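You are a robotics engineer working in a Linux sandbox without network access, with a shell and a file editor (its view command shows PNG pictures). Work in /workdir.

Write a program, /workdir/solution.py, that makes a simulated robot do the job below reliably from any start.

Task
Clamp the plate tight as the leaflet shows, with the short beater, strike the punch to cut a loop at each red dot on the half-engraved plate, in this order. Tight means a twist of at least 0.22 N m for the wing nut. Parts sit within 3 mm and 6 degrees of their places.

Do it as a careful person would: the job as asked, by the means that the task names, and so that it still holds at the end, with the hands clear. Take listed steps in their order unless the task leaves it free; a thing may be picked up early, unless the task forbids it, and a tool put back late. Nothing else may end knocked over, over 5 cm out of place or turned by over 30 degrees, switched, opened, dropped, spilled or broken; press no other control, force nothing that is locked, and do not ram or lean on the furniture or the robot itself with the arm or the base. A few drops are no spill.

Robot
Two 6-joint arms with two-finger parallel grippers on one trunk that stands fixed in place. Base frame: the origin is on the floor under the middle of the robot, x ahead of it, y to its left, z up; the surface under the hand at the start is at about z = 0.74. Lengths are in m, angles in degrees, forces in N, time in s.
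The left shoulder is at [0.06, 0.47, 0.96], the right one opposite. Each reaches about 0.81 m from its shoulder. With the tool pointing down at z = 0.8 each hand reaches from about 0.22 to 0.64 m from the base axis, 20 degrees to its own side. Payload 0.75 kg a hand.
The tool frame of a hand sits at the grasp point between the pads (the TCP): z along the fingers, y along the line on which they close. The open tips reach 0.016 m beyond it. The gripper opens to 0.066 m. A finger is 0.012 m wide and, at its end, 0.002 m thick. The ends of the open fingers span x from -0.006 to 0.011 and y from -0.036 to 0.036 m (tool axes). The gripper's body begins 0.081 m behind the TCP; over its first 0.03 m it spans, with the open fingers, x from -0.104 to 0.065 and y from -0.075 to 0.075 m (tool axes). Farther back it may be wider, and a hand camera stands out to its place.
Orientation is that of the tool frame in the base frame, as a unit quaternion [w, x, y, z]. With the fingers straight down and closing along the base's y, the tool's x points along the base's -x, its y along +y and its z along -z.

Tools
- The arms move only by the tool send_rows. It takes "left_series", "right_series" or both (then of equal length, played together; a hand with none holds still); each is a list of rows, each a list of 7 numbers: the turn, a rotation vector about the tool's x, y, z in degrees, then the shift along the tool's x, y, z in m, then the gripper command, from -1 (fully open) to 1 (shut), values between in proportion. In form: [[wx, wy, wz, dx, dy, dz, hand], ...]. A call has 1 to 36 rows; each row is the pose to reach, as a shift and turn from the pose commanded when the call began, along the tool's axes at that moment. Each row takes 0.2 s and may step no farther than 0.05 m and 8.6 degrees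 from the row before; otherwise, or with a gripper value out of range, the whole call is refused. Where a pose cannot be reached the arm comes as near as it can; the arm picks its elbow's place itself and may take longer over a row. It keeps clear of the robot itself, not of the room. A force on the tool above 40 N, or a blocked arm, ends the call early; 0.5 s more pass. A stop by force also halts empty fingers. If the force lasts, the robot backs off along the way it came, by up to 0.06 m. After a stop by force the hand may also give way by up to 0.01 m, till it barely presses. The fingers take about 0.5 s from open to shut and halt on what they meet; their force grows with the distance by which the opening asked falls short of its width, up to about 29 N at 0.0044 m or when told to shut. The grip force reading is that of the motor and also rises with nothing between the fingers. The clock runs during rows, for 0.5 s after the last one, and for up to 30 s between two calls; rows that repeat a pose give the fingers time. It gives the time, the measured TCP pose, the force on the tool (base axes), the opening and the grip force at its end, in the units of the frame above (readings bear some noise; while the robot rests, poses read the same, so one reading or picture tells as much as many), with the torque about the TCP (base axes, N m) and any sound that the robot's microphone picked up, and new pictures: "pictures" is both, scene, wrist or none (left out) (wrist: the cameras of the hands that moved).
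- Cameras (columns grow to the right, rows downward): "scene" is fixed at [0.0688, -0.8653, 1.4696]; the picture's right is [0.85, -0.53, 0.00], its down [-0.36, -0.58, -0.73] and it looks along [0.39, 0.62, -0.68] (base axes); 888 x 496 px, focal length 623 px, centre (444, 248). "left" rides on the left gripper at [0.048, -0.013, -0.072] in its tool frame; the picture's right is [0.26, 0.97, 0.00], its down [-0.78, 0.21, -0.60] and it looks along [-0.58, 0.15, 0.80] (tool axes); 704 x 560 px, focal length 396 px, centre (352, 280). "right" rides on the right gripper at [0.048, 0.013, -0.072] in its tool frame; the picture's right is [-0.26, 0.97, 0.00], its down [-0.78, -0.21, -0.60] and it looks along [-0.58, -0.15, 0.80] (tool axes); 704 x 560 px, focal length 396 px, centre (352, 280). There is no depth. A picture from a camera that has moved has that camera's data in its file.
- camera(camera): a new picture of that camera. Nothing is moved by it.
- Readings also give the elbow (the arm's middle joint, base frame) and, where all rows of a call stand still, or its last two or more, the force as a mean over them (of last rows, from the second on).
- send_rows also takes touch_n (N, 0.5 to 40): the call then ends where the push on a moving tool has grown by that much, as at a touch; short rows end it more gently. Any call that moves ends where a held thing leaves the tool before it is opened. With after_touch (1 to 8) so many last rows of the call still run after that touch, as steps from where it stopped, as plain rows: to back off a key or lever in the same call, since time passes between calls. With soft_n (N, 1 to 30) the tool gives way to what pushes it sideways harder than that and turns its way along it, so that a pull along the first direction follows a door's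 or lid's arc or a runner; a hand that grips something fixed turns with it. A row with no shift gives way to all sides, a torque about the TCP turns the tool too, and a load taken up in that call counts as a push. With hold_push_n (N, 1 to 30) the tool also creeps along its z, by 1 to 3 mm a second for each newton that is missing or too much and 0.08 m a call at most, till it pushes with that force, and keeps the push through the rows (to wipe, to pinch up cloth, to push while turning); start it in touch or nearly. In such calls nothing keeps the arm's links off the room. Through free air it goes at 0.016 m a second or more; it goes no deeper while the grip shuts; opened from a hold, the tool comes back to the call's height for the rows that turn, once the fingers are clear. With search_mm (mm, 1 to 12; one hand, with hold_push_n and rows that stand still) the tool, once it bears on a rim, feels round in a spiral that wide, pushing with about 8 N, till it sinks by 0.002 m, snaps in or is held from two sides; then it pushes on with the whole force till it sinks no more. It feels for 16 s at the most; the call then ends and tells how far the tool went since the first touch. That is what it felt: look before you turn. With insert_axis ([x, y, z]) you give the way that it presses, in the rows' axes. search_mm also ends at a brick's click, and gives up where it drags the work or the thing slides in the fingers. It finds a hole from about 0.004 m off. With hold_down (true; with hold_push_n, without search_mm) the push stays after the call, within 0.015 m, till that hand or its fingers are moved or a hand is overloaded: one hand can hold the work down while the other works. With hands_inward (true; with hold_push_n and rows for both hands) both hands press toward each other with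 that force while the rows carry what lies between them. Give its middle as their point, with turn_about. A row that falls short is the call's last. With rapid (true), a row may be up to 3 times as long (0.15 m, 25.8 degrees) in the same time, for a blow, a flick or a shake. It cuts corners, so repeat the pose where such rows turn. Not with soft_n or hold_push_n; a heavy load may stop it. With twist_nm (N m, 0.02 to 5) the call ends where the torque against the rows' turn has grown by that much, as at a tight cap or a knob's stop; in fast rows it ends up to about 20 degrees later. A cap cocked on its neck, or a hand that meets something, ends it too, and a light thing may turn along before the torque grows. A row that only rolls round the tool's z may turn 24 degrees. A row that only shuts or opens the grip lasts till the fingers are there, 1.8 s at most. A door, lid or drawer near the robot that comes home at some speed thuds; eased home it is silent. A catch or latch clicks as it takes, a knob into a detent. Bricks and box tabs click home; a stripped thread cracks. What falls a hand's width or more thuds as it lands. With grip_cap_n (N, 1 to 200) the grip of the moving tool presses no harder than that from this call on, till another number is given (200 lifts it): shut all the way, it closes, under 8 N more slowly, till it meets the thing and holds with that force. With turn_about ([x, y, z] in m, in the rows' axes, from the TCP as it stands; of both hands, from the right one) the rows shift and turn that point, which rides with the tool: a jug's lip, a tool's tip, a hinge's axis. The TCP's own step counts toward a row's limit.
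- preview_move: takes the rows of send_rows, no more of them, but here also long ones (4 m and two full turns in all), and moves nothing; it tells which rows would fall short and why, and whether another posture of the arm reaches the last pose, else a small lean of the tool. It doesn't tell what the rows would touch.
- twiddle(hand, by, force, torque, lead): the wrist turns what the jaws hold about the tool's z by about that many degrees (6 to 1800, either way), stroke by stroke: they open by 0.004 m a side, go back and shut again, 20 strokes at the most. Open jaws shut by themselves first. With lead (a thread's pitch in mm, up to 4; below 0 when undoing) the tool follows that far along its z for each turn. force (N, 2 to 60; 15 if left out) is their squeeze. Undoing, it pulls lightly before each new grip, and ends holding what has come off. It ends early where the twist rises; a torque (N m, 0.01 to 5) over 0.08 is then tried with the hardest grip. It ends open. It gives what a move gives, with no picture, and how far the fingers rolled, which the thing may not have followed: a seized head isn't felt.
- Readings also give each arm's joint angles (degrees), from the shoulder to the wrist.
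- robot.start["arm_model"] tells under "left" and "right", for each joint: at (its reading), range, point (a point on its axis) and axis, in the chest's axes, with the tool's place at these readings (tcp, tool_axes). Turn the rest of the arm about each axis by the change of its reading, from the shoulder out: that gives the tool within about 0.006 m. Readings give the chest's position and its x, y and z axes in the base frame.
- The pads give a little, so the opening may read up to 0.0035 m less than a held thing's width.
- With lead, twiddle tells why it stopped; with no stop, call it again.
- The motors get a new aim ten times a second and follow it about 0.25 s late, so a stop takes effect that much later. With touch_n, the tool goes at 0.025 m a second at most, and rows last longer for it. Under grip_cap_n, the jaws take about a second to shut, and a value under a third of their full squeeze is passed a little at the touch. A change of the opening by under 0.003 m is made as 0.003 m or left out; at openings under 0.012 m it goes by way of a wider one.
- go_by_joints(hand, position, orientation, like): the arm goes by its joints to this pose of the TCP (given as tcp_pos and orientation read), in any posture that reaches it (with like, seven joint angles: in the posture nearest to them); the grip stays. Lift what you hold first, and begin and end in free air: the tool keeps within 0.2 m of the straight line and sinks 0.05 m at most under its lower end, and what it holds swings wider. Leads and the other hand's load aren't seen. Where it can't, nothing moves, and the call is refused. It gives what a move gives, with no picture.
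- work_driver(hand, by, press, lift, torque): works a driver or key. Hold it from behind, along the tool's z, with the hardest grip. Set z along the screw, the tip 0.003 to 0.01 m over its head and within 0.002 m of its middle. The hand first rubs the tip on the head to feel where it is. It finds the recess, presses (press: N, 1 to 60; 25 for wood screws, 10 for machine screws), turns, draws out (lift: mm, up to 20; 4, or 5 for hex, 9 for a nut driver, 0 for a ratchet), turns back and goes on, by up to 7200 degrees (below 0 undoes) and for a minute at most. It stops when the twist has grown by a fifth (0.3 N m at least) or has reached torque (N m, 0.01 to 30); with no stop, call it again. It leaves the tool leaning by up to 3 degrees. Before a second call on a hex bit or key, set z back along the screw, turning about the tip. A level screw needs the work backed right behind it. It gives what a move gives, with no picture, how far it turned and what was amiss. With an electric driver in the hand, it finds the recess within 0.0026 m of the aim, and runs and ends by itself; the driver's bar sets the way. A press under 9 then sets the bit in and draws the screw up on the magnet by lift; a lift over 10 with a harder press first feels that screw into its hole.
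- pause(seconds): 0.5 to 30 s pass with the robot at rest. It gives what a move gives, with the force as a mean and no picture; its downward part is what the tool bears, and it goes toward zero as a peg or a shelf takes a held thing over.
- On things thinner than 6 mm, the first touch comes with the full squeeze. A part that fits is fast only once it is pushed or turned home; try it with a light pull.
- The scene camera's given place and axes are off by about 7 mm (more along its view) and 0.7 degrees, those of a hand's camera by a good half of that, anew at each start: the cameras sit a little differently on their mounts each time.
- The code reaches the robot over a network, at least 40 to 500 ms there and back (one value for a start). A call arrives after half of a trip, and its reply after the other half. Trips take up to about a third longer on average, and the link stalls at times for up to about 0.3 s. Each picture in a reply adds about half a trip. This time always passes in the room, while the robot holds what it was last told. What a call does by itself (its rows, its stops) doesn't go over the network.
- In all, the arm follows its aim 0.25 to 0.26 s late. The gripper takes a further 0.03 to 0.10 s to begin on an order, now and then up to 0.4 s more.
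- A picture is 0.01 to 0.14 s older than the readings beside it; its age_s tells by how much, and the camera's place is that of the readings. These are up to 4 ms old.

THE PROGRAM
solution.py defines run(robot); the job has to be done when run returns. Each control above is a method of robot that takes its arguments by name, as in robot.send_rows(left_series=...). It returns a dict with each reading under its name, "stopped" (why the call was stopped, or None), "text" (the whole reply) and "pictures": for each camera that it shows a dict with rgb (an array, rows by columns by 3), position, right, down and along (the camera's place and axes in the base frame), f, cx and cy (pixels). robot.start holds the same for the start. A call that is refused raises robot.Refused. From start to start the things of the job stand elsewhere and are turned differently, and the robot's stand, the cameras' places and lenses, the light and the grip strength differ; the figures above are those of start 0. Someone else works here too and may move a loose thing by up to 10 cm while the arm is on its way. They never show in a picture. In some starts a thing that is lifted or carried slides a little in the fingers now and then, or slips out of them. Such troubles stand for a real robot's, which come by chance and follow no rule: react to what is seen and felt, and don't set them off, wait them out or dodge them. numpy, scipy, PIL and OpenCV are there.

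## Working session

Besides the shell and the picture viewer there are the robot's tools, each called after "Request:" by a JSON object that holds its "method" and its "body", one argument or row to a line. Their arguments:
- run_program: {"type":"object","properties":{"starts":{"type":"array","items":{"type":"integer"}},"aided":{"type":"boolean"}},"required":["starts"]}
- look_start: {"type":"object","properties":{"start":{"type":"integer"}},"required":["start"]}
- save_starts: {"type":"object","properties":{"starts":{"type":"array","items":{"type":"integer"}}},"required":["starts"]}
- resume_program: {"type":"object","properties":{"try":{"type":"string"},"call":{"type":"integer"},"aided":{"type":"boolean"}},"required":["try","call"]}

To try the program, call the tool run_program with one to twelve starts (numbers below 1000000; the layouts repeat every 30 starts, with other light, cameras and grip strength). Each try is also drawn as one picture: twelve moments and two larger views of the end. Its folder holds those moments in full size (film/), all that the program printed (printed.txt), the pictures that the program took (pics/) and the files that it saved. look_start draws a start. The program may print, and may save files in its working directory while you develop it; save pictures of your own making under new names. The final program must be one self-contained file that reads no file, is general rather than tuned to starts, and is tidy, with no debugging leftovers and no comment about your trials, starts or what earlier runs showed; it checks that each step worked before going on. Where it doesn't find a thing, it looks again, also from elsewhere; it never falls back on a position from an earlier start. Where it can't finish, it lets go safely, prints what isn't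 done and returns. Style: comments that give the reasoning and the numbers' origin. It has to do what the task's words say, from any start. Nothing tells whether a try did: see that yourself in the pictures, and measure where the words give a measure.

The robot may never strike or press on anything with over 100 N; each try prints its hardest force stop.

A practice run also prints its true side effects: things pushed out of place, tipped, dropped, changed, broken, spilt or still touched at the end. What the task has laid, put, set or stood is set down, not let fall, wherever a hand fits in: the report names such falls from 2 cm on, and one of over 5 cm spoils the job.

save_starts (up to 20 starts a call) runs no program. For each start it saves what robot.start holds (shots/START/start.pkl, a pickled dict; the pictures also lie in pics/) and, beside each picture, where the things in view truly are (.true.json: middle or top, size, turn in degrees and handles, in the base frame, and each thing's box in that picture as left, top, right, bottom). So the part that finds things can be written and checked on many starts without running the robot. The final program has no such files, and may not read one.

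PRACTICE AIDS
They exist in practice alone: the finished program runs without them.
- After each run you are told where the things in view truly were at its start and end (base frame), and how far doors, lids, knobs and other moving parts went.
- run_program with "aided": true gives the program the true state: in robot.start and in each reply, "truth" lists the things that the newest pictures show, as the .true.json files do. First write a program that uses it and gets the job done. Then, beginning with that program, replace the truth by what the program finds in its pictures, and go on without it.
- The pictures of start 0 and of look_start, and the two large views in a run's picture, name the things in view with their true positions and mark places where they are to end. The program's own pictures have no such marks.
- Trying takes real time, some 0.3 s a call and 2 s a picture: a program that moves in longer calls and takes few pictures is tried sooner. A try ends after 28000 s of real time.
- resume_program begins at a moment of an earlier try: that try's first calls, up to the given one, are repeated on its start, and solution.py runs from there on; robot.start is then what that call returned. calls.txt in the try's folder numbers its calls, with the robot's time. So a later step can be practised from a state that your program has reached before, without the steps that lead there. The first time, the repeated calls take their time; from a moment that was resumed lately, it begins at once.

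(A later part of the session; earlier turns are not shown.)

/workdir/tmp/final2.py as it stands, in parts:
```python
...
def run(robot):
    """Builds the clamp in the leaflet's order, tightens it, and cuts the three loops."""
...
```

View /workdir/tmp/plates89.png

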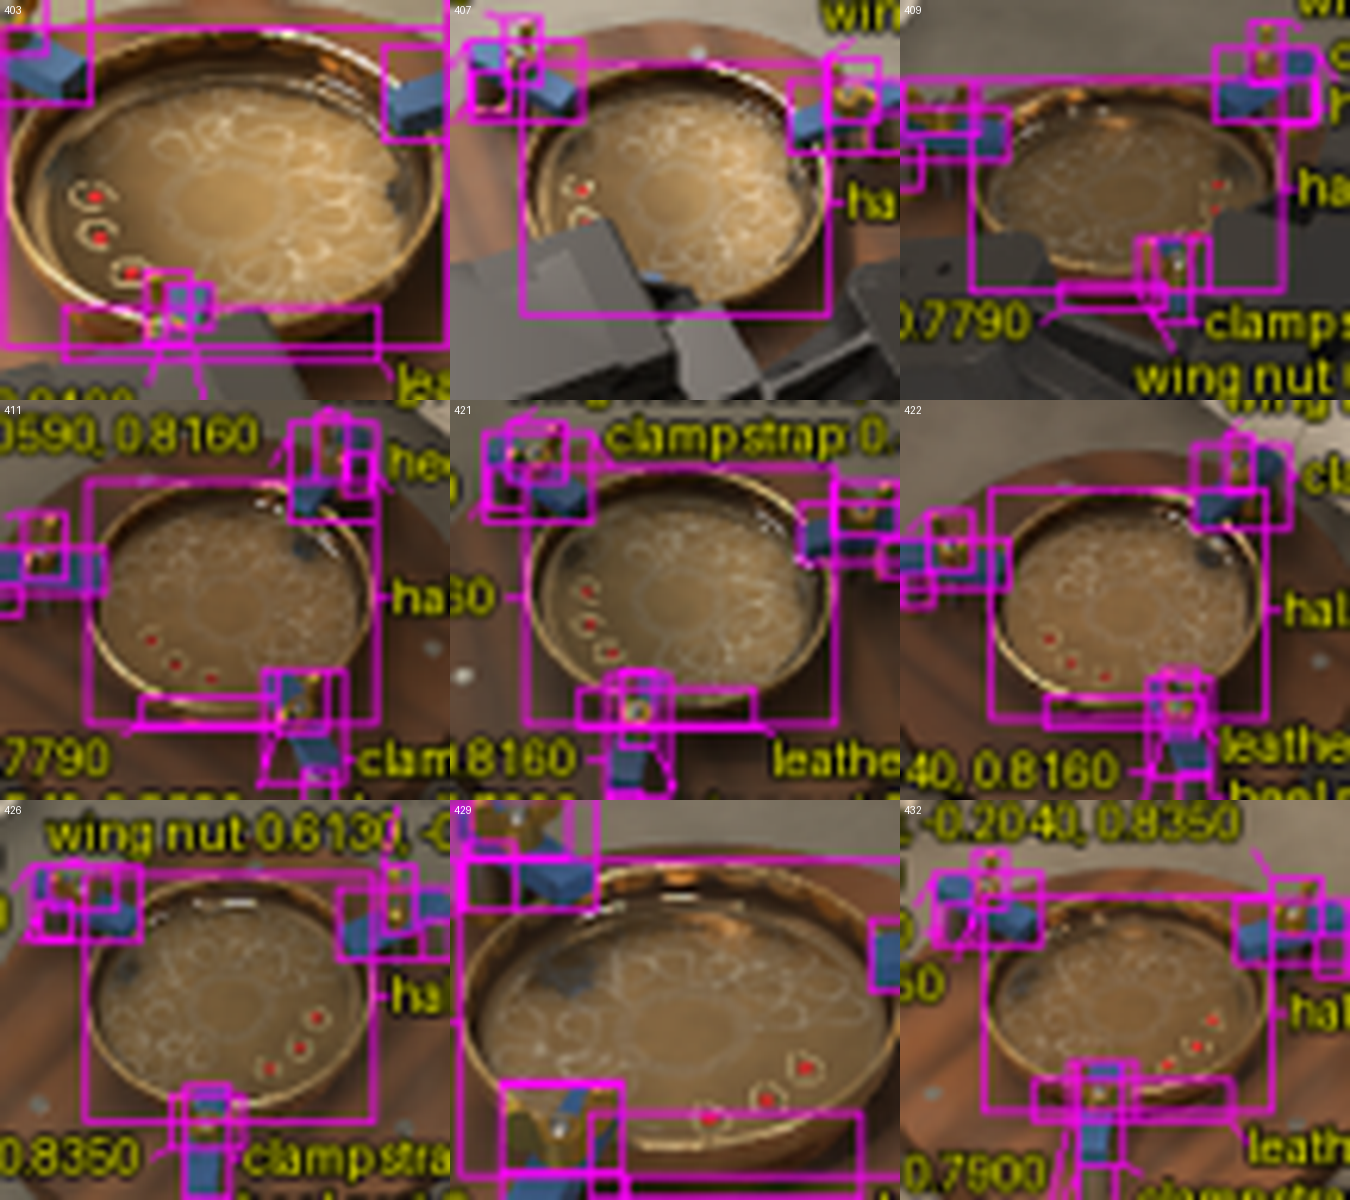

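```bash
cd /workdir; cp tmp/final2.py solution.py; cp tmp/final2.py tmp/final.py; mkdir -p /tmp/alone && cp solution.py /tmp/alone/ && cd /tmp/alone && python3 -c "
import solution; print(solution.run.__doc__)"; cd /workdir; grep -c "^def run" solution.py; diff runs/089_start403/solution.py solution.py | grep -c '^[<>]'; for r in runs/089_start*; do echo "${r##*start}: $(tail -1 $r/printed.txt) | $(grep trouble $r/printed.txt | grep -v 'passed its limit' | cut -c10-75 | sort | uniq -c | tr -s ' \n' ' ')"; done
```

```text
Builds the clamp in the leaflet's order, tightens it, and cuts the three loops.
1
4
403: done |  1 stopped in row 5 (left hand): the held thing left the tool; the co 1 stopped in row 7 (right hand): the held thing left the tool; the c 1 the fingers do not get round the strap 1 the plate is not in the hand 
407: done | 
409: done |  1 stopped in row 5 (right hand): the held thing left the tool; the c 
411: done |  1 the plate is not in the hand 
419: not done: cut the loops and put the tools back |  1 stopped in row 9 (right hand): the arm was blocked; the commanded 1 the anvil does not go into its place 
421: done |  1 the anvil is not where it was 
422: done | 
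426: done |  1 the anvil does not go into its place 1 the anvil is not where it was 
429: done | 
432: done | 
```

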